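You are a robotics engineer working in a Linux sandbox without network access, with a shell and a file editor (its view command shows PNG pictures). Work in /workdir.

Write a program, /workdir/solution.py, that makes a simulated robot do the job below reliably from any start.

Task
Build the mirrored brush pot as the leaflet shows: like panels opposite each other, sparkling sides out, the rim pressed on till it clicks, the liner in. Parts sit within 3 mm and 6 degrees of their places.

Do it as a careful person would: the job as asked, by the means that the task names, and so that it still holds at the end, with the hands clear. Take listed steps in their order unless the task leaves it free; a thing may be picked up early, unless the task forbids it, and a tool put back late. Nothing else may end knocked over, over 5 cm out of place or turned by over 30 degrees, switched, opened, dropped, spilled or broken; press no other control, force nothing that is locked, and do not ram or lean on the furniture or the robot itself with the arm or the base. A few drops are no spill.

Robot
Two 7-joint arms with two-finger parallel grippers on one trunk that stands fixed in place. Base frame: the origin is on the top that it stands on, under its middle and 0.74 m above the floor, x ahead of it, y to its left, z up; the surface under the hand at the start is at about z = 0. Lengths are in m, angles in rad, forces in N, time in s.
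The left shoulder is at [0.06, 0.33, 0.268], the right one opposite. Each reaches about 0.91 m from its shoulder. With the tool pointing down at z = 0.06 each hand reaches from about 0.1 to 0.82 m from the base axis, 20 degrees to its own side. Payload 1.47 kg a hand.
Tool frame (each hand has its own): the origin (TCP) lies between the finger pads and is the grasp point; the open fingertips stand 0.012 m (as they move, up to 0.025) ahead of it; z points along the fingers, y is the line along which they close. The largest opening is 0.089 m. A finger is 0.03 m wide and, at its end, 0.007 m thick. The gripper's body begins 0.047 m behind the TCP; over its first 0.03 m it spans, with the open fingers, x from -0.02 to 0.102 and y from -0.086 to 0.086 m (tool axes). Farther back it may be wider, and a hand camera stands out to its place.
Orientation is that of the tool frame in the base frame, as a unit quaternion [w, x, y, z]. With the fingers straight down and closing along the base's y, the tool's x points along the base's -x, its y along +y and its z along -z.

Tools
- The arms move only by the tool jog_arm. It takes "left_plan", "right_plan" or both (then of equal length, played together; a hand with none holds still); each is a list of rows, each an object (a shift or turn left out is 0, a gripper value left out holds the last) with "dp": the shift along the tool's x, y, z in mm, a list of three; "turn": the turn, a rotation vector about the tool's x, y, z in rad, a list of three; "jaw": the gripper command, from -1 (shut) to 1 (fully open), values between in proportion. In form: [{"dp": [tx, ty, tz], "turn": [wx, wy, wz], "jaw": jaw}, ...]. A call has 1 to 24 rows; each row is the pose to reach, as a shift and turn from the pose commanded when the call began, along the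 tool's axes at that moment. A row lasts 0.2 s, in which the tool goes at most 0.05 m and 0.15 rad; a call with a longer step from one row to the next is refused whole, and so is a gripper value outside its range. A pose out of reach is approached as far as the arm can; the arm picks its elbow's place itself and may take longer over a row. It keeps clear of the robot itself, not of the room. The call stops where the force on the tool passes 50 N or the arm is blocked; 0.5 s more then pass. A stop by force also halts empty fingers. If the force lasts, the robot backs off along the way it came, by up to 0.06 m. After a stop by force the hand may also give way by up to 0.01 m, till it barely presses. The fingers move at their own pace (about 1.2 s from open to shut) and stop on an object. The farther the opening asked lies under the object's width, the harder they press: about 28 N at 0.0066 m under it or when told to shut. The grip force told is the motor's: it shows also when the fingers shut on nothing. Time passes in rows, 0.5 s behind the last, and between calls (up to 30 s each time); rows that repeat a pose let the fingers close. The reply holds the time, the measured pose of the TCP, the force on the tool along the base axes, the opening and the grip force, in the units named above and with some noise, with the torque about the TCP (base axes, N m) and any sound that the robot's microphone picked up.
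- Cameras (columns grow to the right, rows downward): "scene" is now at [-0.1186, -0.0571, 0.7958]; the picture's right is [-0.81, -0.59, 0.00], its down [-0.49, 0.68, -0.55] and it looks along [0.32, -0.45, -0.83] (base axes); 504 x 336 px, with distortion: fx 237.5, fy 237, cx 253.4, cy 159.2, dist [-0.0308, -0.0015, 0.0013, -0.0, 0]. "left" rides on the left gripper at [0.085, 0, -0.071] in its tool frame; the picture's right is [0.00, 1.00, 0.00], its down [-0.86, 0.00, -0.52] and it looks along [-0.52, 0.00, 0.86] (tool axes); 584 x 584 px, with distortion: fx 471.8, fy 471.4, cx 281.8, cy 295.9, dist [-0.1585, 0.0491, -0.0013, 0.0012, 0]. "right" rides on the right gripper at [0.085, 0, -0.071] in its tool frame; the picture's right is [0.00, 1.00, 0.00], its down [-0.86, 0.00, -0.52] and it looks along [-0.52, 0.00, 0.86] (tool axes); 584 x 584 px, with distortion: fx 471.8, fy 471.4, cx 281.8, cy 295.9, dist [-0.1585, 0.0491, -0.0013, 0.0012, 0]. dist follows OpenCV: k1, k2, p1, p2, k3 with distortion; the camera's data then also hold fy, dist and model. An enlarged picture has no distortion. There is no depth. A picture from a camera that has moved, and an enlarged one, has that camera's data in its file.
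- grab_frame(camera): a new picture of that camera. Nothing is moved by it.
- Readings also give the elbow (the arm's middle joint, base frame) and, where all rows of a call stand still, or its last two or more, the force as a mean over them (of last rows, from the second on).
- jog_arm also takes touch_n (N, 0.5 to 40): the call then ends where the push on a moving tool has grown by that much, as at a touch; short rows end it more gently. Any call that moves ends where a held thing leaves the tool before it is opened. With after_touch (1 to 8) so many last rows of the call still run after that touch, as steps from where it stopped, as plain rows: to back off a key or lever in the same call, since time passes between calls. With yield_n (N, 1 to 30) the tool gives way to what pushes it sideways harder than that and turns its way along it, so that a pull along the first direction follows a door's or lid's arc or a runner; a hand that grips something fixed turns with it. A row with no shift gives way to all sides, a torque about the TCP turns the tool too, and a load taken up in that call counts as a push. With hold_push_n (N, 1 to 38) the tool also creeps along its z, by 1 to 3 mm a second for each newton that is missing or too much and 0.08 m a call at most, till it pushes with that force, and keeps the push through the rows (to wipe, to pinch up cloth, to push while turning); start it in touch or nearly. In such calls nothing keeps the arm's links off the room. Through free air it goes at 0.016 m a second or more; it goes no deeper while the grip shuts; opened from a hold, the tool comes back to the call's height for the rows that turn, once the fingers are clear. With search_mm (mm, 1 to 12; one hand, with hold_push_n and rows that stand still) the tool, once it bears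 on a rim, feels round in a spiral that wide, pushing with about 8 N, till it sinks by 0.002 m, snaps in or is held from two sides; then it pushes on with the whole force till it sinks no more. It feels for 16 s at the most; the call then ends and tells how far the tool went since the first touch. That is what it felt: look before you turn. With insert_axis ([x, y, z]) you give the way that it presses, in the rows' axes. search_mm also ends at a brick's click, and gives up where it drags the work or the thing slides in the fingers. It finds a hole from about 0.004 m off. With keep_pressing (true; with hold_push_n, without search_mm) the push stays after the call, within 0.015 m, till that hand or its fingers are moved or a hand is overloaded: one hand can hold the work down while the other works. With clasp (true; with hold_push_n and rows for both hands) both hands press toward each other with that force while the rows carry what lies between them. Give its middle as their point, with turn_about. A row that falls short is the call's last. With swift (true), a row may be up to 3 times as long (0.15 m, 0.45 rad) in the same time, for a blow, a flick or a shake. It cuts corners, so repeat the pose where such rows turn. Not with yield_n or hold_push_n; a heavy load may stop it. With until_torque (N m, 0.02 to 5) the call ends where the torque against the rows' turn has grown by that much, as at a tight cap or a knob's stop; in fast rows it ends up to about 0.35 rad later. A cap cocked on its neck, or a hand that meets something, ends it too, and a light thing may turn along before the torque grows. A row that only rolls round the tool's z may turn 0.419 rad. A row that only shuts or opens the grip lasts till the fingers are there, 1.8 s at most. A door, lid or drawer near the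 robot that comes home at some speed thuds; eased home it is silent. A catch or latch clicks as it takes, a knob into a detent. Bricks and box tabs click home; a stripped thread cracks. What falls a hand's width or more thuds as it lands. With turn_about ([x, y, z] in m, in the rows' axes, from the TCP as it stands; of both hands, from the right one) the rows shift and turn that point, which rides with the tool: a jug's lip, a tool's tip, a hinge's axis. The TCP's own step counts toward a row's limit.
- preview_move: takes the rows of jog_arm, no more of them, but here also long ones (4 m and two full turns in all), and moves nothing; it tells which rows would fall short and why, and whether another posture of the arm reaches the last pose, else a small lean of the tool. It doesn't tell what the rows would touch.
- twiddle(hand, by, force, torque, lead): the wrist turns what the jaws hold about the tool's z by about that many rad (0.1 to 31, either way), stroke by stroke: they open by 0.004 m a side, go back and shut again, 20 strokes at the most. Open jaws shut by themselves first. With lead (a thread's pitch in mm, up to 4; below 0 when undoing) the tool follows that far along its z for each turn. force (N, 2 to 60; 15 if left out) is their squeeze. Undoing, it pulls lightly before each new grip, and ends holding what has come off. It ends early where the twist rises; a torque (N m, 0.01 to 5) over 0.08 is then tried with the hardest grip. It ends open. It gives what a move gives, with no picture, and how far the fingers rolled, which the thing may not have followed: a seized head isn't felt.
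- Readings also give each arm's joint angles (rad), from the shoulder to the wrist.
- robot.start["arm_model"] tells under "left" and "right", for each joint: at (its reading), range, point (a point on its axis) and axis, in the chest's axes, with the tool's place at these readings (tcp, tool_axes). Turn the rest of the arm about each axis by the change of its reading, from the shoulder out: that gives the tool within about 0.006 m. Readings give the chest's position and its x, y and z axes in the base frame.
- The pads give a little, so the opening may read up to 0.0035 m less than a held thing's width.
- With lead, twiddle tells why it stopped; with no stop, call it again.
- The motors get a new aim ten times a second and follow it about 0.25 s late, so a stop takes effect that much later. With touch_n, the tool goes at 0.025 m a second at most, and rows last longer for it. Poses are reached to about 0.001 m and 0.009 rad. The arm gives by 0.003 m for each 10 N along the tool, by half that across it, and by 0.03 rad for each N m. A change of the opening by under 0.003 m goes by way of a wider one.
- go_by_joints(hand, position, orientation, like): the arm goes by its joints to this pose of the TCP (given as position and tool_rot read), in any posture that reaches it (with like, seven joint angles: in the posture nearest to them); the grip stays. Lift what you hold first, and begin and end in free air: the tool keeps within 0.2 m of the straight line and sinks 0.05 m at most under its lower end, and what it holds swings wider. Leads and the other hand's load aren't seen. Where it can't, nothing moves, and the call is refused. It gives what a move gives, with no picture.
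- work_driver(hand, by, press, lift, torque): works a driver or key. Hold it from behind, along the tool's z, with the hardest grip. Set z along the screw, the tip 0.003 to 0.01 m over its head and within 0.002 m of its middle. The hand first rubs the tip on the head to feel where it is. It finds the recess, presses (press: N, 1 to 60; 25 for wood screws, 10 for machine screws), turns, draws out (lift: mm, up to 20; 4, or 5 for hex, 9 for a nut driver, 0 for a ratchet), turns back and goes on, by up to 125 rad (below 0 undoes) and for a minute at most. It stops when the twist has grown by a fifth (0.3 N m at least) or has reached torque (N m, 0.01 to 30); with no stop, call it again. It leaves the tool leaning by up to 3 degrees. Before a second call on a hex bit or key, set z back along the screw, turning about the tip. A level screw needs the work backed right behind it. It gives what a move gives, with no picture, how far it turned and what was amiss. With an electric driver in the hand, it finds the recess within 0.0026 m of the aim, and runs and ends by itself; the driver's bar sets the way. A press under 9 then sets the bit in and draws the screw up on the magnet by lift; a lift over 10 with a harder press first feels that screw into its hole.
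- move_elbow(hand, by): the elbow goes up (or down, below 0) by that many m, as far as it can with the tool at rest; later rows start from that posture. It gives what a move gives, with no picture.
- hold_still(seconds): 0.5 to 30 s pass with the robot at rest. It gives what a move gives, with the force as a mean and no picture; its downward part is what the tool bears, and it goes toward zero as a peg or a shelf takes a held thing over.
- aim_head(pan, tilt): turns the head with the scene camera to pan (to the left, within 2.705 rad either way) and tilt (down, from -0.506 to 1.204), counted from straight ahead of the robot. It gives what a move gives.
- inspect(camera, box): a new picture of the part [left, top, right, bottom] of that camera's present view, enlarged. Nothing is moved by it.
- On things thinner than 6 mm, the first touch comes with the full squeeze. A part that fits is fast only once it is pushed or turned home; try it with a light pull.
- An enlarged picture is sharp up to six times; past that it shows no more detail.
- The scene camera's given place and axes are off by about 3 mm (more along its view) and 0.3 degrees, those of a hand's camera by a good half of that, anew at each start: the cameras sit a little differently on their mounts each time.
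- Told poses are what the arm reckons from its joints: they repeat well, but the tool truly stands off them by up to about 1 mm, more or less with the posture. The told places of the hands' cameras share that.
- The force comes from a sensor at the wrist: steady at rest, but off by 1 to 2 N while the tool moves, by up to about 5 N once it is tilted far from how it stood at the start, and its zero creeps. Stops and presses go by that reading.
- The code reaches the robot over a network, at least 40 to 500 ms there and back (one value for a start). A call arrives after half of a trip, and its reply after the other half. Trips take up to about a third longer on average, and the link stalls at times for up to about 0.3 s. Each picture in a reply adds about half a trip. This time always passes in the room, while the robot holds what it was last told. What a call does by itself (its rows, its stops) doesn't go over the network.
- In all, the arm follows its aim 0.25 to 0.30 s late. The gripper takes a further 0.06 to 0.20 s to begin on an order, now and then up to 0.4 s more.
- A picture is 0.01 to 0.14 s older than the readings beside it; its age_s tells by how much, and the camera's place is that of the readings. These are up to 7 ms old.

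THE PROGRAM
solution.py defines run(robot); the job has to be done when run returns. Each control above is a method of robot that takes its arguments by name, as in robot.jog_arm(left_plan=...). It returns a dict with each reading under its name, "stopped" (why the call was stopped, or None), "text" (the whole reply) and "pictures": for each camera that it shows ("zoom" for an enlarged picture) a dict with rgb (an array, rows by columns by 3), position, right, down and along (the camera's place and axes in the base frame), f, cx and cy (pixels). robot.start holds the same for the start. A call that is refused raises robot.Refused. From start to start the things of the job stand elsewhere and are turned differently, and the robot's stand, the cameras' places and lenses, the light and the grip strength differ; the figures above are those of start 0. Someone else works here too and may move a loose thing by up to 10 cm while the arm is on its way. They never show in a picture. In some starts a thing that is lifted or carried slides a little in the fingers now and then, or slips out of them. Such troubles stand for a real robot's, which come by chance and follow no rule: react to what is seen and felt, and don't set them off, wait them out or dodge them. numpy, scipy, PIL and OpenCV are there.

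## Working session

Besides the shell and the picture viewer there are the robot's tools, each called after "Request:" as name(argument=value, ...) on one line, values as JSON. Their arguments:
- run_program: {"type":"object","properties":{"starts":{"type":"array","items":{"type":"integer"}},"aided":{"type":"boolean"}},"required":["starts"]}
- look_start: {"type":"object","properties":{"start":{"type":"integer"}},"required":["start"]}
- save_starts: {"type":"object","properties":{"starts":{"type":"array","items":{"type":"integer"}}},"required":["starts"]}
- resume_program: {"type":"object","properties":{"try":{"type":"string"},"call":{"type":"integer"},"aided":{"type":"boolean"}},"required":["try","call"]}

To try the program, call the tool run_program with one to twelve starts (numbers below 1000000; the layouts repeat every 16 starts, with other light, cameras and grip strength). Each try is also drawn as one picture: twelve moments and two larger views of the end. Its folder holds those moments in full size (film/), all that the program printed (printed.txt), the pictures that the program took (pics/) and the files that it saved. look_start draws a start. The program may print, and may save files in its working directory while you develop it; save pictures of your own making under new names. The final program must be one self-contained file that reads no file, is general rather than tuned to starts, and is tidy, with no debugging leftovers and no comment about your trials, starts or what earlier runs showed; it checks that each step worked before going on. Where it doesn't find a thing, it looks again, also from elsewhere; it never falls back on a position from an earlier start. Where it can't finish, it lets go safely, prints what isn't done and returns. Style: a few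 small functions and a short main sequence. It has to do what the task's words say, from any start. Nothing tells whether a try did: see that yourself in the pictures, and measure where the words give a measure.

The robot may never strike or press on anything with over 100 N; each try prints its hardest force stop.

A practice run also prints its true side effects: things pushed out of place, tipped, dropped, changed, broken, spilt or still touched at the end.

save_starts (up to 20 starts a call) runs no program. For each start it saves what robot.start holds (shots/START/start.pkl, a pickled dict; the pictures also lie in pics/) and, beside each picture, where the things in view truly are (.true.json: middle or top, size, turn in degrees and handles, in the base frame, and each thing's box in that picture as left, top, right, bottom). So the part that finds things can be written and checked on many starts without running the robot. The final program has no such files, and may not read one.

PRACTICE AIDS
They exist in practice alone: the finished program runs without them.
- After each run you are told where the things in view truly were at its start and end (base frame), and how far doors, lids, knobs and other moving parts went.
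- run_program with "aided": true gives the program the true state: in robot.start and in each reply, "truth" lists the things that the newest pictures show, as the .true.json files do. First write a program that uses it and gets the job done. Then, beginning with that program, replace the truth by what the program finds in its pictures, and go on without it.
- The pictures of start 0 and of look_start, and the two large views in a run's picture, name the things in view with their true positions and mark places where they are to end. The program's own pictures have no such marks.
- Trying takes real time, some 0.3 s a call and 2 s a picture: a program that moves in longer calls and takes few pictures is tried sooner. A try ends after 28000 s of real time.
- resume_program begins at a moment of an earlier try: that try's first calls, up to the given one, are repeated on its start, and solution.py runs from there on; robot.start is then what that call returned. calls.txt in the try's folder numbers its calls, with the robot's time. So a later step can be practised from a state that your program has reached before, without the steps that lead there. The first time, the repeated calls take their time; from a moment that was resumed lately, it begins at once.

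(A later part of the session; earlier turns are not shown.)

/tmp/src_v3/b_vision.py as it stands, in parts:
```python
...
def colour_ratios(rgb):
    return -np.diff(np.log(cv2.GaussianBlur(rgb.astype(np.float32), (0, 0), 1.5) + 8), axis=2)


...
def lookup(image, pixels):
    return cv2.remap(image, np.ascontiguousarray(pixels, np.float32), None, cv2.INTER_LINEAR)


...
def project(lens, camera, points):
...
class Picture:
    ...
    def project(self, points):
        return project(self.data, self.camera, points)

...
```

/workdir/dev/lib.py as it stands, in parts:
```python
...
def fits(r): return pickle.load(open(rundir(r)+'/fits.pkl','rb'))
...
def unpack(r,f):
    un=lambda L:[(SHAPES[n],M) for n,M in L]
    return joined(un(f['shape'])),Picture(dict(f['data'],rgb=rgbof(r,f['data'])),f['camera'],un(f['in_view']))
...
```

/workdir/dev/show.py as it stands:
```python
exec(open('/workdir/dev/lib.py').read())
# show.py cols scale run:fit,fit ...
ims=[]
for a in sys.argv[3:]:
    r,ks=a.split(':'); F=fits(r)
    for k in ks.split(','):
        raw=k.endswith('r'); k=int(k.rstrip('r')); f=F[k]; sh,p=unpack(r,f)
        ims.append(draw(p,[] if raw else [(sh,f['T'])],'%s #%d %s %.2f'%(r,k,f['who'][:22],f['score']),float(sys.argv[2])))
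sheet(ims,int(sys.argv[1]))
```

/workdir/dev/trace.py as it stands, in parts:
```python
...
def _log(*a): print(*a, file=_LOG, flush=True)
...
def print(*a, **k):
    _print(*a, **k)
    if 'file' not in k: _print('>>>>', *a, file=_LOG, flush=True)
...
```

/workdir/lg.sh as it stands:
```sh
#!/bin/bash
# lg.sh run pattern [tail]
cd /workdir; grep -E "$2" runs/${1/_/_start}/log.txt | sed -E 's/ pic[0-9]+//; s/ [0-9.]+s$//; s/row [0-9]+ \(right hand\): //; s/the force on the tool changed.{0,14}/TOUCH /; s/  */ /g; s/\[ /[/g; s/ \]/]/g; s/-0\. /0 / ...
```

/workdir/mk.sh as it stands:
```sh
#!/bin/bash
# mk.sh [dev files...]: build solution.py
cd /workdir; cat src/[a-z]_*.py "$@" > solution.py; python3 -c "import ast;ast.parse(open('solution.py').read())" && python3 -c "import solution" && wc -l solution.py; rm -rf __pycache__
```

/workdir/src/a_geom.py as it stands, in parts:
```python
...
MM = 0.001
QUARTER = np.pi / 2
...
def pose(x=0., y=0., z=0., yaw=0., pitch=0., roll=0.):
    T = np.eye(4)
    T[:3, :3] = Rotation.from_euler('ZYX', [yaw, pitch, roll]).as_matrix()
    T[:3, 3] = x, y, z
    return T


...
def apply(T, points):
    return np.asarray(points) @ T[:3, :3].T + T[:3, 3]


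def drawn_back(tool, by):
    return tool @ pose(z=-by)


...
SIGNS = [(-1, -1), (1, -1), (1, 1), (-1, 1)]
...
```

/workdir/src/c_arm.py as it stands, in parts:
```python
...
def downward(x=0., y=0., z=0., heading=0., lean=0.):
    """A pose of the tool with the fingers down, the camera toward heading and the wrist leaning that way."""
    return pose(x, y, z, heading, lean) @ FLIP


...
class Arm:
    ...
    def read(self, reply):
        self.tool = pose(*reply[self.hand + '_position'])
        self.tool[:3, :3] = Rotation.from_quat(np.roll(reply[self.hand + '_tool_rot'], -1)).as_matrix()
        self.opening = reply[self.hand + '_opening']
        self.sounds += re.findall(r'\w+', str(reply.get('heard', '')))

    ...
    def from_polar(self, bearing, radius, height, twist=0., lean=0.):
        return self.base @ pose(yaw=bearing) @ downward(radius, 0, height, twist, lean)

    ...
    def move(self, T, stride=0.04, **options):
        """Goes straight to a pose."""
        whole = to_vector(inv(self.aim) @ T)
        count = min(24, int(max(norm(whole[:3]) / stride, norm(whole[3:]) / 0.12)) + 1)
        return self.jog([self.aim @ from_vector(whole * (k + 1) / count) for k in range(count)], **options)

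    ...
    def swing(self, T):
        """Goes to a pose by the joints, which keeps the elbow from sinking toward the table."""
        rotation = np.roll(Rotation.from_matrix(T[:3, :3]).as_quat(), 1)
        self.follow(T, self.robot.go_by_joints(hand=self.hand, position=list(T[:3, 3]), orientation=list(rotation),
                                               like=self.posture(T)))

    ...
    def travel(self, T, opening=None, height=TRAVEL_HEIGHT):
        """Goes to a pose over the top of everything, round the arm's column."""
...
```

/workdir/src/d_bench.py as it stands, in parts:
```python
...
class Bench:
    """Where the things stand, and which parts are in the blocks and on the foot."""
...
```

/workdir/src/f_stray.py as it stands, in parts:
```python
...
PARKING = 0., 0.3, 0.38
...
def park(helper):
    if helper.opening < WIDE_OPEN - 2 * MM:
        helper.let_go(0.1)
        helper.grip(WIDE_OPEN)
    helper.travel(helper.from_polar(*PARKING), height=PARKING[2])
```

```bash
cd /workdir; cat > seg.sh <<'EOF'
#!/bin/bash
# seg.sh run 'start regex' nth before count [exclude regex]
cd /workdir; ./lg.sh $1 . 100000 > /tmp/seg.txt; n=$(grep -n -E "$2" /tmp/seg.txt | sed -n ${3}p | cut -d: -f1); tail -n +$((n-$4)) /tmp/seg.txt | grep -v -E "${6:-XXXX}" | head -$5 | sed -E 's/ t[0-9]+//; s/ e[0-9]+ q7/ q/'
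EOF
chmod +x seg.sh; ./seg.sh 028_49 'step rim hand_over' 1 14 90 'move<cross|move<travel'
```

```text
 fit#140 fit_anyhow<find_stray rim 0.82 [-0.2 0.2 -0.6 0 -0.1 -0] ERR [-1 -0.2 -0.3] yaw -0.4 tilt 17/17.5
350 swing<cross [373.7 -129.4 319.8] F [0.3 -0.1 -0.3] o88.5 g0 q 0.36 
 fit#141 mark_shows<find_stray sockets 0.19 [-1.8 -1.1 0 0 0 0] 
picks [(np.float64(0.054), np.float64(0.021), 5, 0.019, [0.61, 0.33, 0.03, 0.31])]
354 swing<cross [379 -128.5 319.5] F [0.6 0 -0.5] o88.5 g0 q -1.28 
355 grip<travel [379 -128.5 319.6] F [0.5 0 -0.6] o31.1 g0 q -1.28 
357 move<close_on [374.7 -129.3 169.2] F [0.3 -0.3 -0.3] o31.1 g0 q -1.32 
358 move<close_on [331.8 -139.7 29.7] F [0.5 0 -0.4] o31.1 g0 q -1.35 
359 grip<close_on [332.2 -139.8 29.9] F [0.5 0 -0.3] o19.3 g28 q -1.35 
360 move<retrieve [337.4 -138.3 69] F [0.4 -0.2 -1] o18.8 g28 q -1.33 
== step rim hand_over
362 swing<cross [361.6 -214.6 323.6] F [0.3 0 -0.8] o18.8 g28 q -0.14 
 fit#142 measure_load<hand_over rim 0.66 [-0.2 0.5 -1.4 0 0 0.3] ERR [-0.8 0.4 0.1] yaw -0.2 tilt 0/0.6 SLID [0.4 1.2 -1.2]
 fit#143 measure_load<hand_over rim 0.86 [-0.2 0.1 0 0 0.5 0.2] ERR [-0.7 0.4 0.2] yaw -0.4 tilt 0/0.9 SLID [0.5 0.7 0.1]
367 LEFT swing<cross [278.5 -63.8 469.8] F [-0.2 -0.3 0.9] o88.8 g0 q 3.00 
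368 LEFT grip<travel [278.2 -64 470.2] F [-0.1 -0.2 0.7] o32.8 g0 q 2.99 
370 LEFT swing<hand_over [278.1 -64.3 300.2] F [-0.5 -0.1 0.4] o32.8 g0 q 2.23 
371 LEFT move<close_on [285.3 -76.9 300.1] F [0.1 -0.2 0.6] o32.8 g0 q 2.24 
372 LEFT move<close_on [322.2 -142.1 299.5] F [-0.1 0 0.8] o32.8 g0 q 2.29 
373 LEFT grip<close_on [322.4 -142.1 299.4] F [-0.2 -0.4 1.1] o12.9 g28 q 2.30 
374 grip<let_go [361.8 -214.3 321.7] F [0.1 0 -0.4] o33.9 g0 q -0.14 
375 move<let_go [362 -212.4 481.6] F [0.3 -0.2 -0.3] o33.9 g0 q -0.14 
376 LEFT swing<hand_over [322.4 -142.6 299.8] F [-0.1 -0.2 0.5] o12.9 g28 q 1.56 
377 swing<cross [174.1 -208.3 469.6] F [0.2 0 -0.2] o33.9 g0 q 1.73 
378 grip<travel [174.3 -208.2 469.6] F [0.2 0.3 -0.2] o88.8 g0 q 1.73 
 fit#144 locate<worst_lean foot 0.28 [-4.9 14.2 -2.6 0 0 -0.1] ERR [-13.9 -4.8 -2.3] yaw -0.9 tilt 0/0.1
 fit#145 locate<worst_lean foot 0.51 [-0.5 1.8 -0.3 0 0 0.1] ERR [-1.7 0.1 0] yaw -0.8 tilt 0/0.1
 fit#146 worst_lean<straighten post 0.57 [0 0 0 0 0.1 -0] ERR [-1.1 0.4 -0] yaw 0.2 tilt 0/0.0
 fit#147 worst_lean<straighten post 0.47 [0 0 0 0 0 0] ERR [-1.3 -0.5 -0] yaw -0.7 tilt 0/0.1
 fit#148 worst_lean<straighten post 0.75 [0 0 0 0 0 0] ERR [-0.9 0.7 0.1] yaw -1.7 tilt 0/0.1
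 fit#149 worst_lean<straighten post 0.77 [0 0 0 0.1 -0.1 0] ERR [-1.2 0.6 0.1] yaw -0.7 tilt 0/0.1
== step rim fetch
382 swing<cross [362.9 -214.9 470.1] F [0.2 -0.1 -0.6] o88.8 g0 q -0.15 
383 grip<travel [362.5 -214.8 470.1] F [0.1 -0.2 -0.5] o36.7 g0 q -0.14 
 fit#150 locate<take_hold rim 0.80 [0 0.9 1.3 0 0 -0.1] ERR [0.4 -0.3 1.6] yaw -0.1 tilt 0/0.1
386 move<close_on [361.4 -215.5 375.3] F [0.3 -0.2 -0.3] o36.7 g0 q -0.15 
387 move<close_on [361.6 -215.2 320.8] F [0.2 0.1 -0.4] o36.7 g0 q -0.15 
388 grip<close_on [361.5 -215.2 320.8] F [0.2 0 0.2] o19.3 g28 q -0.15 
389 LEFT grip<let_go [322.5 -142.6 299.7] F [-0.2 0.2 1] o27.7 g0 q 1.56 
390 LEFT move<let_go [273.3 -55 300] F [-0.1 -0.3 0.6] o27.7 g0 q 1.57 
391 LEFT grip<park [273.1 -54.9 300.1] F [-0.2 -0.4 0.6] o88.8 g0 q 1.57 
393 LEFT swing<cross [360 330.6 470] F [0.4 -0.3 0.4] o88.8 g0 q 0.00 
395 move<fetch [361.2 -215.2 351] F [0.1 -0.3 -1] o18.8 g28 q -0.15 
== step rim set_in
396 move<insert [362.2 -215 270.5] F [0.1 -0.1 -0.7] o18.8 g27 q -0.15 
397 grip<insert [362.1 -215.1 270.7] F [0.3 -0.2 -0.3] o27.2 g0 q -0.15 heard=thud
398 grip<insert [362 -215.1 270.6] F [0.3 -0.1 -0.3] o0.0 g22 q -0.15 
>>>> rim: INJECTED drop
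== step rim regroup
399 regroup<add [362 -215.1 270.6] F [0.2 -0.1 -0.3] o0.0 g22 q -0.15 
400 LEFT regroup<add [360.7 329.5 380.1] F [0.6 -0.4 0] o88.8 g0 q 0.01 
401 grip<let_go [362 -215.1 270.5] F [0.2 -0.1 -0.2] o14.8 g0 q -0.15 
402 move<let_go [361.2 -215.3 340.2] F [0.3 -0.2 -0.6] o14.8 g0 q -0.15 
== step rim look_for
404 swing<cross [274 -222.9 342.9] F [0.2 0.1 -0.4] o14.8 g0 q 0.43 
405 grip<travel [274.4 -222.9 343.1] F [0.1 -0.1 -0.3] o88.5 g0 q 0.43 
 ## TRUTH moved square pot rim [0.343, -0.182, 0.302] 29.0 -> [0.375, -0.364, 0.009] 87.0 180
 fit#151 locate<sits foot 0.54 [0 -0.4 0.5 0 0 0.2] ERR [-1.3 0.1 0.5] yaw -0.5 tilt 0/0.1
 fit#152 locate<sits foot 0.60 [0 -0.3 0.2 0 0 0.1] ERR [-1.3 0 0.2] yaw -0.6 tilt 0/0.1
 fit#153 sits<sits_after_all rim 0.16 [-0.6 0.1 6.1 1.6 0 0] ERR [-169.9 137.5 140.3] yaw 5.4 tilt 180/1.7
409 swing<cross [138 -190.3 341.5] F [0.5 0.1 -0.3] o88.5 g0 q -2.19 
 fit#154 locate<sits foot 0.53 [0.1 -0.7 0.8 0 0 0] ERR [-0.6 0.1 1.1] yaw -0.6 tilt 0/0.1
 fit#155 locate<sits foot 0.63 [-0.1 -0.8 0 0 0 -0.1] ERR [-0.5 -0.1 0.3] yaw -0.7 tilt 0/0.1
 fit#156 sits<sits_after_all rim 0.21 [0.7 -0.5 6.6 -0.9 0 -0] ERR [-169 138.7 140.9] yaw 5.3 tilt 180/0.8
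== step rim retrieve
413 swing<cross [331.2 -197 319.6] F [0.1 0.2 -0.3] o88.5 g0 q 1.31 
416 swing<cross [390.9 -197.5 296.9] F [0.2 0.3 -0.4] o88.5 g0 q 1.13 
419 swing<cross [330.7 -256.1 294.1] F [0.3 0.2 0] o88.5 g0 q 1.04 
422 swing<cross [272.1 -197.2 285] F [0.4 0.3 -0.4] o88.5 g0 q 1.68 
425 swing<cross [331.2 -138.4 286.9] F [0.3 0.2 -0.3] o88.5 g0 q 1.58 
 fit#157 fit_anyhow<find_stray rim 0.84 [-1.5 0 -0.7 -0.6 0.2 -0.9] ERR [-1.3 -0.2 -1.2] yaw -0.3 tilt 180/179.1
 fit#158 fit_anyhow<find_stray rim 0.83 [18.8 -20.2 -0.9 -0.3 -0.8 3.1] ERR [-1.3 -0.3 -1.3] yaw -0.2 tilt 180/178.7
 fit#159 fit_anyhow<find_stray rim 0.16 [1.2 1.1 -0.8 0.2 0.1 0.2] ERR [-74.3 4.8 24.9] yaw 0.4 tilt 180/29.2
429 swing<cross [355.2 -333.6 319.5] F [0.3 0.3 -0.3] o88.5 g0 q 1.41 
432 swing<cross [413.2 -332.7 234.6] F [0.7 0.4 -0.2] o88.5 g0 q 1.39 
435 swing<cross [355.8 -390.5 237.9] F [0.2 0.3 -0.4] o88.5 g0 q 1.06 
438 swing<cross [300.4 -332.9 225.8] F [0.4 0.5 -0.2] o88.5 g0 q 1.65 
441 swing<cross [355.8 -277.9 221.9] F [0.7 0.6 -0.4] o88.5 g0 q 1.85 
 fit#160 fit_anyhow<find_stray rim 0.80 [-0.4 1.3 0.2 -0.1 0.7 0.4] ERR [-0.9 1 -1.4] yaw -0.8 tilt 180/179.8
445 swing<cross [303.1 -317.2 320] F [0.3 -0.1 -0.6] o88.5 g0 q -2.54 
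 fit#161 mark_shows<find_stray sockets 0.39 [-2.1 -1 -0.3 0 0 0] 
== step rim fetch
449 swing<cross [411.4 -365.2 320] F [0.1 0.3 -0.2] o88.5 g0 q -1.61 
450 grip<travel [411.6 -365.2 319.9] F [0.1 0.4 -0.5] o36.7 g0 q -1.61 
 fit#162 locate<take_hold rim 0.81 [-1 0.9 2 0 0 0.1] ERR [0 0.1 5.6] yaw -0.7 tilt 180/0.2
453 move<close_on [412.3 -366.6 85.7] F [0.2 0 -0.3] o36.7 g0 q -1.60 
454 move<close_on [411.9 -366.6 48] F [0 0.1 -0.4] o36.7 g0 q -1.62 TOUCH 
>>>> rim: the fingers met something on their way
== step rim regroup
455 regroup<add [412.3 -366.6 48.5] F [0 0.1 -0.5] o36.7 g0 q -1.62 
```

```bash
cd /workdir && ./seg.sh 028_55 '>>>> rim: the fingers missed' 1 8 12 'move<cross|move<travel'; echo ....; ./seg.sh 028_55 'step liner hand_over' 1 12 50 'move<cross|move<travel'; echo ....57; ./seg.sh 028_57 '>>>> rim: the fingers met' 1 14 16 'move<cross|move<travel'; ./seg.sh 028_57 '>>>> rim: it found no' 1 12 20 'move<cross|move<travel'
```

```text
249 swing<cross [168.7 -74.6 319.9] F [-0.3 0 0.4] o18.7 g0 q 1.25 
250 grip<travel [168.9 -74.9 319.8] F [-0.3 0.1 0.2] o36.7 g0 q 1.25 
 fit#123 locate<take_hold rim 0.87 [-1.8 0.7 0.5 0 0 -0.1] ERR [-0.6 -1 0.8] yaw 0.5 tilt 0/0.0
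253 move<close_on [167.9 -76.1 82] F [-0.4 -0.3 0.3] o36.7 g0 q 1.24 
254 move<close_on [167.4 -76.1 27.5] F [-0.4 0.2 0.5] o36.7 g0 q 1.25 
255 grip<close_on [167.3 -76.3 27.4] F [-0.4 0.1 0.3] o0.0 g23 q 1.25 
>>>> rim: the fingers missed the part
== step rim regroup
256 regroup<add [167.3 -76.3 27.4] F [-0.5 0.1 0.4] o0.0 g23 q 1.25 
257 LEFT regroup<add [360.1 330.1 379.7] F [0 -0.4 -0.6] o88.9 g0 q -0.00 
258 grip<let_go [167.3 -76.3 27.4] F [-0.5 0.1 0.3] o14.7 g0 q 1.25 
259 move<let_go [168.2 -76.4 97.3] F [-0.6 0.1 0.1] o14.7 g0 q 1.25 
....
775 swing<cross [366.7 47 319.8] F [0.2 0.9 -0.2] o88.4 g0 q -0.51 
 fit#209 mark_shows<find_stray mouth 0.42 [-0.9 -1 0.2 0 0 0] 
picks [(np.float64(0.079), np.float64(0.027), 37, 0.054, [0.66, 0.35, 0.03, 0.11])]
779 swing<cross [355.7 -113.4 320] F [0.3 1 -0.1] o88.4 g0 q 2.33 
780 grip<travel [355.7 -113.3 319.8] F [0.2 0.9 0] o65.6 g0 q 2.33 
782 move<close_on [353.4 -114 178.4] F [0.2 0.8 0.1] o65.6 g0 q 2.29 
783 move<close_on [337.4 -112.7 34.1] F [0.3 1 0] o65.6 g0 q 2.28 
784 grip<close_on [337.5 -112.8 34.3] F [0.3 0.8 0.3] o53.2 g27 q 2.29 
785 move<retrieve [339.4 -113.9 73.5] F [0.1 0.8 -0.4] o53.2 g28 q 2.29 
== step liner hand_over
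787 swing<cross [380.2 -125.1 320] F [0 0.8 -0.5] o53.2 g27 q -0.42 
 fit#210 measure_load<hand_over liner 0.20 [-1.4 0.1 -1.9 0 0 0.1] ERR [-0.3 0.3 1.8] yaw 0.2 tilt 90/90.2 SLID [-1.2 1.6 -0.9]
 fit#211 measure_load<hand_over liner 0.31 [-1.4 0.7 2.6 0 -0.2 0.1] ERR [-2.2 0.8 -0.5] yaw -0.1 tilt 90/90.4 SLID [0.1 1.5 1]
792 LEFT swing<cross [277.9 -63.4 469.6] F [-0.5 -1.3 -1.6] o88.4 g0 q 2.99 
793 LEFT grip<travel [277.9 -63.3 469.8] F [-0.5 -1.4 -1.6] o73.7 g0 q 2.99 
795 LEFT swing<hand_over [277.6 -63.3 300.3] F [-0.2 -1.5 -1.4] o73.7 g0 q 2.23 
796 LEFT move<close_on [285.6 -76.4 299.7] F [-0.5 -1.7 -1.5] o73.7 g0 q 2.23 
797 LEFT move<close_on [294.6 -93 299.2] F [-0.6 -1.1 -1.4] o73.7 g0 q 2.25 row 1 (left hand): TOUCH 
>>>> liner: the fingers met something on their way
== step liner regroup
798 regroup<add [385.6 -127.3 306.8] F [0.5 0.2 0.2] o53.2 g28 q -0.46 
799 LEFT regroup<add [294.7 -93.3 299.4] F [-1.1 -0.8 -2.3] o73.7 g1 q 2.25 
800 LEFT grip<let_go [294.7 -93.4 299.4] F [-0.5 -1.6 -1.4] o88.9 g0 q 2.25 
801 LEFT move<let_go [246.3 -6.2 300] F [-0.5 -1.4 -1.5] o88.9 g0 q 2.20 
802 LEFT grip<park [246.3 -6.2 300] F [-0.5 -1.4 -1.5] o88.9 g0 q 2.20 
804 LEFT swing<cross [359.9 329.8 469.7] F [-0.2 -0.1 -0.3] o88.9 g0 q 0.00 
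== step liner hand_over
 fit#212 measure_load<hand_over liner 0.16 [-0.3 0.1 2.5 0 0 0] ERR [-1 -8.4 5.2] yaw 0.0 tilt 71/89.8 SLID [4.6 -1.1 11]
 fit#213 measure_load<hand_over liner 0.27 [-1.9 0.1 -0.6 0 8.9 -0] ERR [-1.8 -7.6 4] yaw 0.1 tilt 71/83.4 SLID [4.9 -1.1 8.5]
810 LEFT swing<cross [277.7 -64 469.6] F [-0.7 -1.8 -1.2] o88.9 g0 q 2.99 
811 LEFT grip<travel [278 -63.6 469.5] F [-0.6 -1.6 -1.5] o73.7 g0 q 2.99 
813 LEFT swing<hand_over [277.2 -63.8 299.8] F [-0.5 -1.5 -1.5] o73.7 g0 q 2.23 
814 LEFT move<close_on [285.3 -76.5 300.1] F [-0.3 -1.5 -1.6] o73.7 g0 q 2.23 
815 LEFT move<close_on [295.3 -93.6 299.5] F [-0.4 -0.7 -1.7] o73.9 g1 q 2.25 row 1 (left hand): TOUCH 
>>>> liner: the fingers met something on their way
== step liner regroup
816 regroup<add [386.4 -128.2 305.8] F [0.2 0.3 -0.5] o53.2 g28 q -0.46 
817 LEFT regroup<add [295.2 -93.7 299.4] F [-0.5 -0.9 -1.4] o73.9 g0 q 2.25 
818 LEFT grip<let_go [295.2 -93.9 300.5] F [-0.4 -1.6 -1.7] o88.9 g0 q 2.25 
819 LEFT move<let_go [246.7 -6.8 300.3] F [-0.5 -1.5 -1.4] o88.9 g0 q 2.20 
820 LEFT grip<park [246.9 -6.9 300.1] F [-0.4 -1.4 -1.5] o88.9 g0 q 2.20 
822 LEFT swing<cross [359.7 329.9 470] F [-0.6 -0.4 0] o88.9 g0 q 0.00 
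== step liner hand_over
 fit#214 measure_load<hand_over liner 0.17 [-0.4 -0.1 2.7 0 0 0] ERR [-1.1 -8.2 5.5] yaw -0.3 tilt 71/89.7 SLID [4.5 -0.8 11.3]
 fit#215 measure_load<hand_over liner 0.28 [-2 0 -0.1 0 11.4 -0.1] ERR [-1.9 -6.5 3.6] yaw -0.1 tilt 71/81.6 SLID [4.9 -0.7 8.6]
828 LEFT swing<cross [277.7 -63.7 469.9] F [0 -1.6 -1.6] o88.9 g0 q 2.99 
829 LEFT grip<travel [277.8 -63.7 469.9] F [-0.2 -1.4 -1.7] o73.9 g0 q 2.99 
831 LEFT swing<hand_over [277.5 -63.9 300.1] F [-0.7 -1.8 -1.8] o73.9 g0 q 2.23 
832 LEFT move<close_on [284.9 -76.7 299.8] F [-0.8 -1.5 -1.6] o73.7 g0 q 2.23 
833 LEFT move<close_on [295 -93.6 299.5] F [-0.6 -1.4 -1.5] o73.9 g0 q 2.24 row 1 (left hand): TOUCH 
....57
== step rim hand_over
490 swing<cross [361.7 -214.6 319.7] F [0 -0.1 -0.2] o18.7 g28 q -0.14 
 fit#178 measure_load<hand_over rim 0.73 [-2.9 -0.3 0.5 0 0 0.1] ERR [-0.1 0.6 0.8] yaw -0.1 tilt 179/179.4 SLID [-3.1 0.3 1.4]
 fit#179 measure_load<hand_over rim 0.63 [-0.5 0.1 0.8 0 0.7 0] ERR [-0.4 0.4 -0] yaw -0.1 tilt 179/179.0 SLID [-0.2 0.6 0.8]
495 LEFT swing<cross [277.9 -64.1 469.7] F [-0.2 3.6 -1.7] o88.9 g0 q 2.99 
496 LEFT grip<travel [278.1 -64.1 469.8] F [-0.6 4.1 -1.9] o32.8 g0 q 2.99 
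498 LEFT swing<hand_over [277.8 -63.9 300] F [-0.4 3.8 -1.5] o32.8 g0 q 2.23 
499 LEFT move<close_on [285.6 -77 299.7] F [-0.5 4.2 -1.3] o32.8 g0 q 2.23 
500 LEFT move<close_on [314.6 -130.1 299.6] F [-0.8 4.3 -1.2] o32.8 g0 q 2.28 row 2 (left hand): TOUCH 
>>>> rim: the fingers met something on their way
== step rim regroup
501 regroup<add [364.9 -215.3 310.9] F [0.5 -0.3 0] o22.0 g28 q -0.16 
502 LEFT regroup<add [314.6 -130.1 300.2] F [-0.9 4 -1.8] o33.1 g0 q 2.28 
503 LEFT grip<let_go [314.6 -130.3 300.7] F [-0.3 3.2 0.7] o47.9 g0 q 2.28 
504 LEFT move<let_go [266.6 -42.9 299.8] F [-0.3 3.7 -2] o47.9 g0 q 2.20 
505 LEFT grip<park [266.5 -42.8 299.8] F [-0.1 3.6 -1.5] o88.9 g0 q 2.20 
 fit#191 measure_load<hand_over rim 0.26 [3.2 0 -0.3 -0.1 1.6 -0] ERR [-1.3 2 -9.4] yaw 0.1 tilt 162/178.3 SLID [4.3 2.4 -9.6]
605 LEFT swing<cross [277.7 -64 469.9] F [0.4 3.4 -1.9] o88.9 g0 q 2.99 
606 LEFT grip<travel [277.8 -64 470] F [0.5 3.7 -1.6] o33.1 g0 q 2.99 
608 LEFT swing<hand_over [277.6 -63.8 300.2] F [0.2 3.5 -1.2] o33.1 g0 q 2.23 
609 LEFT move<close_on [284.9 -76.6 300] F [0.4 3.7 -1] o33.1 g0 q 2.23 
610 LEFT move<close_on [321.3 -142.3 299.3] F [0.3 3.5 -1.5] o33.1 g0 q 2.29 
611 LEFT grip<close_on [321.1 -142.1 301.7] F [-1.9 5.6 0.7] o15.1 g28 q 2.29 
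612 grip<let_go [365.9 -213.1 331.2] F [-0.3 0.1 0.4] o37.1 g0 q -0.15 
613 move<let_go [366.2 -214.4 490.7] F [-0.3 -0.1 0.7] o37.1 g0 q -0.15 
>>>> rim: it found no way there; nothing moved
== step rim regroup
614 regroup<add [366.1 -214.4 490.6] F [0.1 -0.3 0.6] o37.1 g0 q -0.15 
615 LEFT regroup<add [321.5 -142.9 299.6] F [0.5 3.3 -2] o13.0 g27 q 2.29 
616 grip<let_go [366.1 -214.4 490.6] F [-0.1 0.1 0.2] o52.6 g0 q -0.15 
617 move<let_go [366 -214.7 560.6] F [0.1 0.1 0.5] o52.6 g0 q -0.15 
== step rim fetch
>>>> rim: it found no way there; nothing moved
== step rim regroup
618 regroup<add [365.9 -214.7 560.7] F [0 -0.4 0.4] o52.6 g0 q -0.15 
619 LEFT regroup<add [321.5 -142.9 299.6] F [0.4 3.2 -2.2] o13.0 g28 q 2.29 
```

```bash
cd /workdir && cat > dev/t18.py <<'EOF'
exec(open('/workdir/dev/lib.py').read())
ims=[]
for d in sorted(glob.glob('/workdir/runs/02[78]_*')):
    r=os.path.basename(d); F=fits(r)
    for k,f in enumerate(F):
        if f['who'].startswith('mark_shows') and f['shape'][0][0]=='sockets':
            sh,p=unpack(r,f); T=f['guess']; tr=[t for t in f['data']['truth'] if 'rim' in t['name']]
            R=colour_ratios(p.rgb)[...,1]
            disc=np.array([(36*i+x,36*j+y,-1) for i,j in SIGNS for x in(-3,0,3) for y in(-3,0,3)])*MM
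            bar=np.array([apply(pose(yaw=q*QUARTER),(x,37.5+y,0)) for q in range(4) for x in(-10,0,10) for y in(-3,0,3)])*MM
            g=[np.median(lookup(R,p.project(apply(T,P))[None]).reshape(4,-1),1) for P in (disc,bar)]
            print(r,k,tr[0]['tilt'] if tr else None,'%.2f'%f['score'],*g)
EOF
python3 dev/t18.py
```

```text
027_start49 142 0 0.19 [-0.07 -0.01  0.01  0.01] [0.87 0.87 0.86 0.85]
027_start55 138 180 0.56 [0.84 0.85 0.68 0.63] [0.88 0.91 0.9  0.91]
027_start57 145 10 0.16 [0.01 0.   0.01 0.  ] [0.58 0.69 0.27 0.14]
027_start62 134 0 0.22 [0.04 0.89 0.92 0.13] [0.9  0.05 0.9  0.05]
028_start49 130 0 0.14 [0.01 0.   0.02 0.02] [0.86 0.87 0.83 0.83]
028_start49 141 17 0.19 [-0.03  0.02  0.03  0.05] [0.86 0.87 0.86 0.87]
028_start49 161 180 0.39 [1.49 0.75 0.78 1.4 ] [0.4  0.62 0.72 0.7 ]
028_start55 136 0 0.18 [0.03 0.07 0.04 0.05] [0.91 0.91 0.91 0.89]
028_start55 154 19 0.09 [-0.    0.05 -0.02  0.  ] [0.29 0.22 0.58 0.7 ]
028_start55 172 18 0.14 [0.03 0.   0.01 0.  ] [0.47 0.79 0.61 0.47]
028_start55 180 18 0.17 [0.   0.01 0.   0.02] [0.79 0.62 0.42 0.4 ]
028_start57 146 0 0.11 [0.05 0.03 0.06 0.  ] [0.85 0.83 0.82 0.81]
028_start57 157 18 0.20 [0.01 0.   0.01 0.01] [0.42 0.61 0.77 0.73]
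028_start57 177 165 0.47 [0.03 0.47 0.37 0.24] [0.13 0.4  0.55 0.47]
028_start62 134 16 0.18 [0.07 0.07 0.02 0.05] [0.91 0.9  0.88 0.91]
028_start62 154 0 0.12 [0.05 0.04 0.12 0.02] [0.92 0.9  0.91 0.92]
028_start62 166 16 0.17 [0.07 0.08 0.07 0.05] [0.88 0.92 0.93 0.91]
```

```bash
cd /workdir && sed -n '797,798p' runs/028_start55/calls.txt | cut -c1-400; grep -E "^(797|815) " runs/028_start55/log.txt; ls runs/028_start55/film | tr '\n' ' '; python3 dev/show.py 3 0.6 028_55:209,211,212 028_57:177,179,181; python3 - <<'EOF'
exec(open('/workdir/dev/lib.py').read())
F=fits('028_55')
for k in 210,211,212: print([t for t in F[k]['data']['truth'] if 'liner' in t['name']], F[k]['T'].round(3)[:3].tolist())
EOF
```

```text
797 1454.9 s jog_arm
798 1457.3 s jog_arm
797 t1455 LEFT move<close_on [294.6 -93.  299.2] F [-0.6 -1.1 -1.4] o73.7 g0 e491 q7 2.25 row 1 (left hand): the force on the tool changed by as much a 
815 t1491 LEFT move<close_on [295.3 -93.6 299.5] F [-0.4 -0.7 -1.7] o73.9 g1 e492 q7 2.25 row 1 (left hand): the force on the tool changed by as much a 
00_0s.png 01_59s.png 02_107s.png 03_197s.png 04_308s.png 05_484s.png 06_728s.png 07_901s.png 08_1111s.png 09_1455s.png 10_1794s.png 11_2124s.png [{'name': 'teal pot liner', 'centre': [0.366, -0.127, 0.301], 'size': [0.054, 0.054, 0.136], 'yaw': -61.0, 'tilt': 90, 'foot_top_z': [0.271, 0.33]}] [[0.875, 0.34, -0.345, 0.379], [0.484, -0.62, 0.617, -0.126], [-0.003, -0.707, -0.707, 0.308]]
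[{'name': 'teal pot liner', 'centre': [0.366, -0.127, 0.301], 'size': [0.054, 0.054, 0.136], 'yaw': -61.0, 'tilt': 90, 'foot_top_z': [0.271, 0.33]}] [[0.874, 0.339, -0.348, 0.377], [0.485, -0.621, 0.615, -0.125], [-0.007, -0.707, -0.707, 0.306]]
[{'name': 'teal pot liner', 'centre': [0.368, -0.117, 0.291], 'size': [0.054, 0.054, 0.136], 'yaw': -89.0, 'tilt': 71, 'foot_top_z': [0.235, 0.346]}] [[0.877, 0.346, -0.335, 0.383], [0.481, -0.617, 0.623, -0.125], [0.009, -0.707, -0.707, 0.302]]
```

View /tmp/v.png

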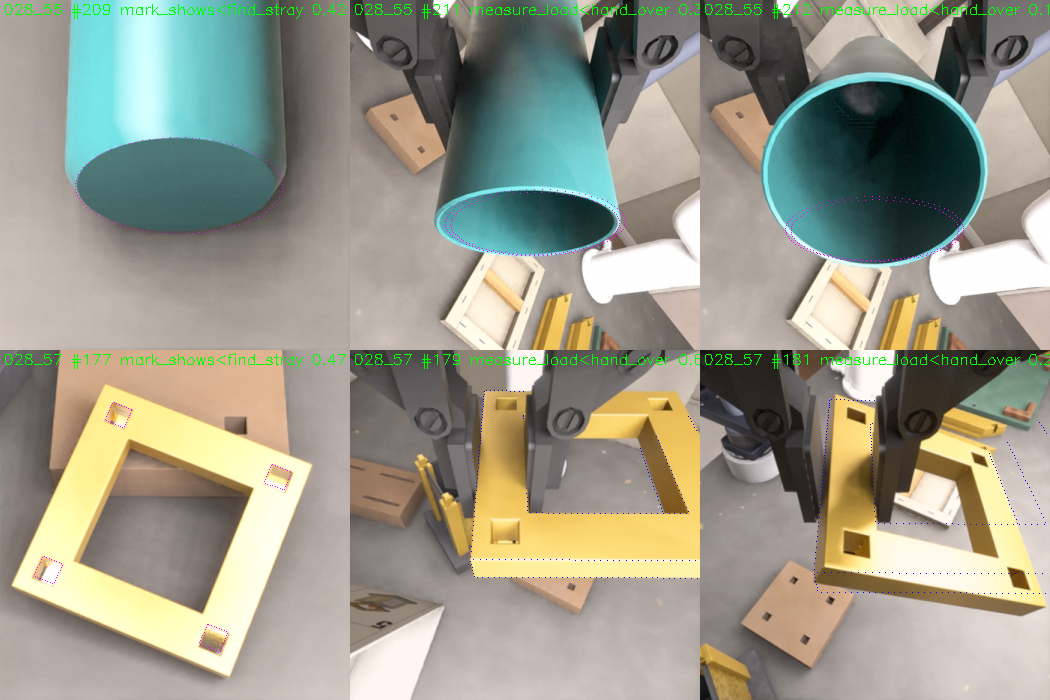

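```bash
cd /workdir && cat > dev/x2.py <<'EOF'

def _run(robot):
    bench = Bench(robot); arm, h = bench.arm, bench.helper
    rd = Arm.read
    def read(s, r): rd(s, r); s.q = np.round(r[s.hand + '_joint angles'], 1).tolist()
    Arm.read = read
    park(h)
    for r, z in (0.54, 0.3), (0.62, 0.3):
        level = h.from_polar(-1.065, r, z, 0, -QUARTER)
        arm.travel(downward(level[0, 3] + .04, level[1, 3] - .072, 0.5, 0.5))
        for k0, k1 in (0, 0), (4, -4), (-4, 4), (7, 0), (-7, 0), (2, 0):
            tk = level @ pose(yaw=k0 * np.pi / 8); o = []
            for f in (lambda: h.swing(drawn_back(tk, .07)), lambda: h.move(tk), lambda: h.swing(level @ pose(yaw=k1 * np.pi / 8)), lambda: h.move(drawn_back(h.aim, .08)), lambda: park(h)):
                try: f(); o.append(h.q)
                except Exception as e: o.append(str(e)[:60])
            _log('X', r, k0, k1, *o[:4], o[4] if isinstance(o[4], str) else '')
EOF
./mk.sh dev/trace.py dev/x2.py
```

```text
1347 solution.py
```

Request:
run_program(starts=[49], aided=true)

```text
start 49: the program ran to its end; ended at 245 s after 94 calls; force stops 0; side effects: none; picture: runs/029_start49/film.png
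truly, at the start (base frame, m): stone pot foot middle [0.206, -0.226, 0.012], turned -87.0 degrees; grooved post middle [0.116, -0.051, 0.079], turned -178.0 degrees; crushed mirror panel middle [0.226, -0.379, 0.064], turned -62.0 degrees; grooved post middle [0.118, -0.109, 0.079], turned -178.0 degrees; glitter panel middle [0.268, -0.463, 0.064], turned -62.0 degrees; grooved post middle [0.174, -0.049, 0.079], turned -178.0 degrees; crushed mirror panel middle [0.272, -0.354, 0.064], turned -62.0 degrees; grooved post middle [0.176, -0.107, 0.079], turned -178.0 degrees; glitter panel middle [0.314, -0.438, 0.064], turned -62.0 degrees; teal pot liner middle [0.134, -0.455, 0.068], turned 61.0 degrees; square pot rim middle [0.36, -0.019, 0.009], turned -113.0 degrees; brush pot leaflet middle [0.525, -0.368, 0.133], turned -96.0 degrees; braced canvas middle [0.27, 0.195, 0.008], turned 0.0 degrees; post block middle [0.146, -0.079, 0.012], turned -88.0 degrees; panel block middle [0.27, -0.409, 0.017], turned -62.0 degrees
truly, at the end (base frame, m): stone pot foot middle [0.206, -0.226, 0.012], turned -87.0 degrees; grooved post middle [0.116, -0.051, 0.079], turned -178.0 degrees; crushed mirror panel middle [0.226, -0.379, 0.064], turned -62.0 degrees; grooved post middle [0.118, -0.109, 0.079], turned -178.0 degrees; glitter panel middle [0.268, -0.463, 0.064], turned -62.0 degrees; grooved post middle [0.174, -0.049, 0.079], turned -178.0 degrees; crushed mirror panel middle [0.272, -0.354, 0.064], turned -62.0 degrees; grooved post middle [0.176, -0.107, 0.079], turned -178.0 degrees; glitter panel middle [0.314, -0.438, 0.064], turned -62.0 degrees; teal pot liner middle [0.134, -0.455, 0.068], turned 61.0 degrees; square pot rim middle [0.36, -0.019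, 0.009], turned -113.0 degrees; braced canvas middle [0.27, 0.195, 0.008], turned 0.0 degrees; brush pot leaflet middle [0.525, -0.368, 0.133], turned -96.0 degrees
VERDICT 0 parts, worst mm/deg
```

```bash
cd /workdir && grep ^X runs/029_start49/log.txt | tr -d ','
```

```text
X 0.54 0 0 [-0.1 -1.1 1.3 2.8 3.0 0.8 -2.0] [-0.3 -1.0 1.4 2.6 3.0 0.9 -2.1] [2.2 1.1 -1.5 2.6 -0.1 -1.4 1.2] [2.4 1.1 -1.6 2.9 -0.1 -1.5 1.2] 
X 0.54 4 -4 [2.3 1.6 -1.7 2.8 -0.1 -1.5 0.0] [2.2 1.5 -1.7 2.6 -0.1 -1.4 -0.0] [2.2 0.8 -1.3 2.6 -0.1 -1.3 2.3] [2.4 0.7 -1.5 2.9 -0.1 -1.5 2.3] 
X 0.54 -4 4 [2.9 -1.4 -1.5 2.8 0.1 -1.5 0.1] [3.0 -1.4 -1.5 2.6 0.1 -1.4 0.1] [0.1 0.5 1.1 2.6 0.0 -1.3 -2.0] [-0.1 0.3 1.2 2.9 0.0 -1.4 -1.9] 
X 0.54 7 0 [-0.8 -1.5 1.5 2.8 -0.1 -1.5 -1.2] [-0.9 -1.4 1.5 2.6 -0.1 -1.4 -1.2] [2.2 1.1 -1.5 2.6 -0.1 -1.4 1.2] [2.4 1.1 -1.6 2.9 -0.1 -1.5 1.1] 
X 0.54 -7 0 [-0.0 -1.0 1.2 2.8 3.0 0.8 0.6] [-0.3 -0.9 1.4 2.6 3.1 0.8 0.5] [2.2 1.1 -1.5 2.6 -0.1 -1.4 1.2] [2.4 1.1 -1.6 2.9 -0.1 -1.5 1.2] 
X 0.54 2 0 [2.3 1.4 -1.7 2.8 -0.1 -1.5 0.7] [2.2 1.4 -1.6 2.6 -0.1 -1.4 0.7] [2.2 1.0 -1.4 2.6 -0.1 -1.4 1.0] [2.4 0.9 -1.6 2.9 -0.1 -1.5 1.0] 
X 0.62 0 0 [2.2 1.1 -1.5 2.6 -0.1 -1.3 1.2] [2.1 1.0 -1.3 2.3 -0.1 -1.2 1.0] [1.0 0.4 0.0 2.3 0.0 -1.2 -0.0] [1.0 0.3 0.0 2.6 0.0 -1.3 -0.0] 
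X 0.62 4 -4 [-0.9 -1.2 1.6 2.6 -0.1 -1.4 -0.4] [-1.1 -1.0 1.8 2.3 -0.1 -1.2 -0.6] [1.0 0.4 0.1 2.3 -0.0 -1.2 1.5] [1.0 0.3 0.1 2.6 0.0 -1.3 1.6] 
X 0.62 -4 4 it found no way there; nothing moved [1.8 0.6 -0.9 2.3 -0.0 -1.2 2.1] [1.1 0.4 -0.0 2.3 0.0 -1.2 -1.6] [1.1 0.3 -0.0 2.6 0.0 -1.3 -1.6] 
X 0.62 7 0 it found no way there; nothing moved [0.4 0.0 0.7 2.3 3.1 0.7 0.4] it found no way there; nothing moved [0.4 -0.3 0.6 2.6 3.0 0.8 0.6] 
X 0.62 -7 0 [-0.3 -0.8 1.4 2.5 3.0 0.8 0.5] [-0.6 -0.9 1.6 2.3 3.1 0.8 0.6] it found no way there; nothing moved [-0.3 -1.0 1.4 2.6 3.0 0.8 0.6] 
X 0.62 2 0 [2.2 1.5 -1.7 2.5 -0.1 -1.4 0.8] [2.2 1.5 -1.7 2.5 -0.1 -1.4 0.8] it found no way there; nothing moved [2.3 1.5 -1.7 2.8 -0.1 -1.5 0.7] 
```

```bash
cd /workdir && cat > dev/x2.py <<'EOF'

def _run(robot):
    bench = Bench(robot); arm, h = bench.arm, bench.helper
    rd = Arm.read
    def read(s, r): rd(s, r); s.q = np.round(r[s.hand + '_joint angles'], 1).tolist()
    Arm.read = read
    park(h)
    for r, z in (0.58, 0.3),:
        level = h.from_polar(-1.065, r, z, 0, -QUARTER)
        arm.travel(downward(level[0, 3] + .04, level[1, 3] - .072, 0.5, 0.5))
        for k0, k1 in (0, 0), (4, -4), (-4, 4), (7, 0), (-7, 0), (2, 0):
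            tk = level @ pose(yaw=k0 * np.pi / 8); up = level @ pose(yaw=k1 * np.pi / 8); o = []
            for T in drawn_back(level, .08), drawn_back(tk, .08), tk, level, up, drawn_back(up, .08), h.from_polar(*PARKING):
                try: h.move(T); o.append(str(h.q) + '!' * int(not np.allclose(h.tool, T, atol=.01)))
                except Exception as e: o.append(str(e)[:60])
            _log('X', r, k0, k1, *[o[i] for i in (0, 2, 5, 6)], sum('!' in x for x in o))
EOF
./mk.sh dev/trace.py dev/x2.py
```

```text
1347 solution.py
```

Request:
run_program(starts=[49], aided=true)

```text
start 49: the program ran to its end; ended at 137 s after 50 calls; force stops 0; side effects: none; picture: runs/030_start49/film.png
truly, at the start (base frame, m): stone pot foot middle [0.206, -0.226, 0.012], turned -87.0 degrees; grooved post middle [0.116, -0.051, 0.079], turned -178.0 degrees; crushed mirror panel middle [0.226, -0.379, 0.064], turned -62.0 degrees; grooved post middle [0.118, -0.109, 0.079], turned -178.0 degrees; glitter panel middle [0.268, -0.463, 0.064], turned -62.0 degrees; grooved post middle [0.174, -0.049, 0.079], turned -178.0 degrees; crushed mirror panel middle [0.272, -0.354, 0.064], turned -62.0 degrees; grooved post middle [0.176, -0.107, 0.079], turned -178.0 degrees; glitter panel middle [0.314, -0.438, 0.064], turned -62.0 degrees; teal pot liner middle [0.134, -0.455, 0.068], turned 61.0 degrees; square pot rim middle [0.36, -0.019, 0.009], turned -113.0 degrees; brush pot leaflet middle [0.525, -0.368, 0.133], turned -96.0 degrees; braced canvas middle [0.27, 0.195, 0.008], turned 0.0 degrees; post block middle [0.146, -0.079, 0.012], turned -88.0 degrees; panel block middle [0.27, -0.409, 0.017], turned -62.0 degrees
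truly, at the end (base frame, m): stone pot foot middle [0.206, -0.226, 0.012], turned -87.0 degrees; grooved post middle [0.116, -0.051, 0.079], turned -178.0 degrees; crushed mirror panel middle [0.226, -0.379, 0.064], turned -62.0 degrees; grooved post middle [0.118, -0.109, 0.079], turned -178.0 degrees; glitter panel middle [0.268, -0.463, 0.064], turned -62.0 degrees; grooved post middle [0.174, -0.049, 0.079], turned -178.0 degrees; crushed mirror panel middle [0.272, -0.354, 0.064], turned -62.0 degrees; grooved post middle [0.176, -0.107, 0.079], turned -178.0 degrees; glitter panel middle [0.314, -0.438, 0.064], turned -62.0 degrees; teal pot liner middle [0.134, -0.455, 0.068], turned 61.0 degrees; square pot rim middle [0.36, -0.019, 0.009], turned -113.0 degrees; braced canvas middle [0.27, 0.195, 0.008], turned 0.0 degrees
VERDICT 0 parts, worst mm/deg
```

```bash
cd /workdir && grep ^X runs/030_start49/log.txt | tr -d ','; ./seg.sh 028_62 '>>>> rim: the fingers met' 1 8 18 'move<cross|move<travel';  ./seg.sh 028_62 '>>>> rim: the fingers met' 2 7 9 'move<cross|move<travel'; ./seg.sh 028_55 '>>>> rim: the fingers met' 1 9 9 'move<cross|move<travel';
```

```text
X 0.58 0 0 [1.5 0.2 -0.4 2.7 -0.0 -1.4 0.1] [1.4 0.4 -0.4 2.5 -0.0 -1.2 0.2] [1.5 0.2 -0.4 2.7 -0.0 -1.4 0.1] [-0.1 -0.6 0.1 2.1 0.1 1.6 -0.1] 0
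X 0.58 4 -4 [1.6 0.2 -0.6 2.7 -0.0 -1.4 0.1] [1.8 0.5 -0.8 2.5 -0.0 -1.3 -1.2] [1.1 0.2 -0.1 2.7 0.0 -1.4 1.6] [1.5 -1.1 -0.7 2.0 -0.7 2.0 0.9] 0
X 0.58 -4 4 [2.4 -1.2 -1.4 2.7 -3.0 0.9 1.9] [2.7 -1.9 -1.5 2.4 -3.0 0.9 2.8] [2.3 -0.9 -1.3 2.7 -3.0 0.8 0.6] [1.6 -1.2 -0.7 2.0 -0.7 2.1 0.9] 0
X 0.58 7 0 [2.4 -1.4 -1.4 2.7 -3.0 0.9 1.7] [2.6 -0.9 -1.5 2.4 -3.1 0.8 -0.5] [2.4 -1.7 -1.5 2.7 -3.0 0.9 1.4] [1.8 -1.3 -0.7 2.0 -0.8 2.2 1.0] 0
X 0.58 -7 0 [2.4 -1.6 -1.5 2.7 -3.0 0.9 1.5] [2.4 -2.0 -1.5 2.7 -3.0 1.0 3.1]! [2.3 -1.1 -1.3 2.7 -3.0 0.8 2.0] [1.4 -1.0 -0.7 2.1 -0.6 1.9 0.7] 2
X 0.58 2 0 [2.3 -1.0 -1.3 2.7 -3.0 0.8 2.2] [2.6 -0.9 -1.5 2.4 -3.1 0.8 1.4] [2.4 -1.3 -1.4 2.7 -3.0 0.9 1.8] [1.5 -1.1 -0.7 2.1 -0.7 2.0 0.9] 0
484 LEFT swing<cross [278.2 -63.6 469.4] F [0 -1.1 1.7] o88.7 g0 q -1.02 
485 LEFT grip<travel [278.4 -63.7 469.7] F [0.4 -0.8 1.8] o32.8 g0 q -1.02 
487 LEFT swing<hand_over [277.5 -63.4 300] F [-0.5 -1.1 1.7] o32.8 g0 q -0.03 
488 LEFT move<close_on [285.7 -76.9 299.6] F [-0.1 -0.5 2] o32.8 g0 q -0.03 
489 LEFT move<close_on [309.7 -120.6 299.7] F [-0.8 -0.6 1.3] o32.8 g1 q -0.03 row 2 (left hand): TOUCH 
>>>> rim: the fingers met something on their way
== step rim regroup
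490 regroup<add [361.9 -216.3 317.4] F [0.1 -0.7 -0.2] o19.2 g23 q -0.16 
491 LEFT regroup<add [309.6 -120.5 299.7] F [-0.5 -0.7 1] o32.8 g0 q -0.03 
492 LEFT grip<let_go [309.6 -120.5 299.7] F [-0.2 -1.1 1.5] o47.5 g0 q -0.03 
493 LEFT move<let_go [261 -32.9 300.3] F [-0.2 -1.1 1.8] o47.5 g0 q 1.15 
494 LEFT grip<park [260.7 -33.1 300.3] F [0.3 -1.2 1.6] o88.7 g0 q 1.15 
496 LEFT swing<cross [360.3 330.5 470.3] F [-0.1 0 0.8] o88.7 g0 q -0.00 
== step rim hand_over
 fit#169 measure_load<hand_over rim 0.30 [-3.2 0.2 4.6 0 0 -0.3] ERR [2.6 -0.3 5.6] yaw -0.1 tilt 3/22.5 SLID [-6.2 -1.3 9.9]
 fit#170 measure_load<hand_over rim 0.33 [-2.1 -0.2 1.1 0 -12.3 0.1] ERR [-1.9 -2.5 4.7] yaw -0.0 tilt 3/10.2 SLID [-2.8 -1.5 5.3]
502 LEFT swing<cross [277.9 -63.7 470] F [0 -1.3 1.8] o88.7 g0 q -1.03 
503 LEFT grip<travel [277.9 -63.6 469.8] F [-0.2 -1.1 1.6] o32.5 g0 q -1.03 
 fit#171 locate<confirm rim 0.76 [-0.4 0 4.5 0 0 -0.4] ERR [0.1 0.4 4.5] yaw -0.4 tilt 180/0.0
532 swing<cross [383.8 -342.3 320.2] F [-0.4 -0.1 0.2] o88.7 g0 q -1.77 
533 grip<travel [383.8 -342.3 320] F [-0.2 -0.2 0.2] o36.7 g0 q -1.76 
 fit#172 locate<take_hold rim 0.81 [-0.6 -1.1 0.4 0 0 -0.1] ERR [-0.3 -0.7 4.9] yaw -0.5 tilt 180/0.0
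536 move<close_on [383.9 -343.9 86.4] F [-0.4 0.1 0] o36.7 g0 q -1.76 
537 move<close_on [384.2 -343.5 38.8] F [-0.3 -0.1 0.1] o36.7 g0 q -1.76 TOUCH 
>>>> rim: the fingers met something on their way
== step rim regroup
538 regroup<add [384.3 -343.5 38.9] F [-0.4 0 0.2] o36.7 g0 q -1.76 
 fit#172 mark_shows<find_stray sockets 0.14 [-1.2 0.9 0 0 0 0] 
picks [(np.float64(0.022), np.float64(0.029), -2, 0.019, [0.34, 0.25, 0.03, 0.04])]
562 swing<cross [298.1 -245.2 320.1] F [-0.3 0.7 0.2] o88.4 g0 q -0.19 
563 grip<travel [298.3 -245.2 320.4] F [-0.2 1 0.4] o31.2 g0 q -0.19 
565 move<close_on [297.8 -246.3 175.8] F [-0.2 0.7 0.5] o31.2 g0 q -0.20 
566 move<close_on [293.6 -248.5 49.7] F [0 1.1 1.2] o31.2 g0 q -0.19 TOUCH 
>>>> rim: the fingers met something on their way
== step rim regroup
567 regroup<add [293.5 -248.6 49.8] F [-0.1 1 1] o31.2 g0 q -0.19 
```

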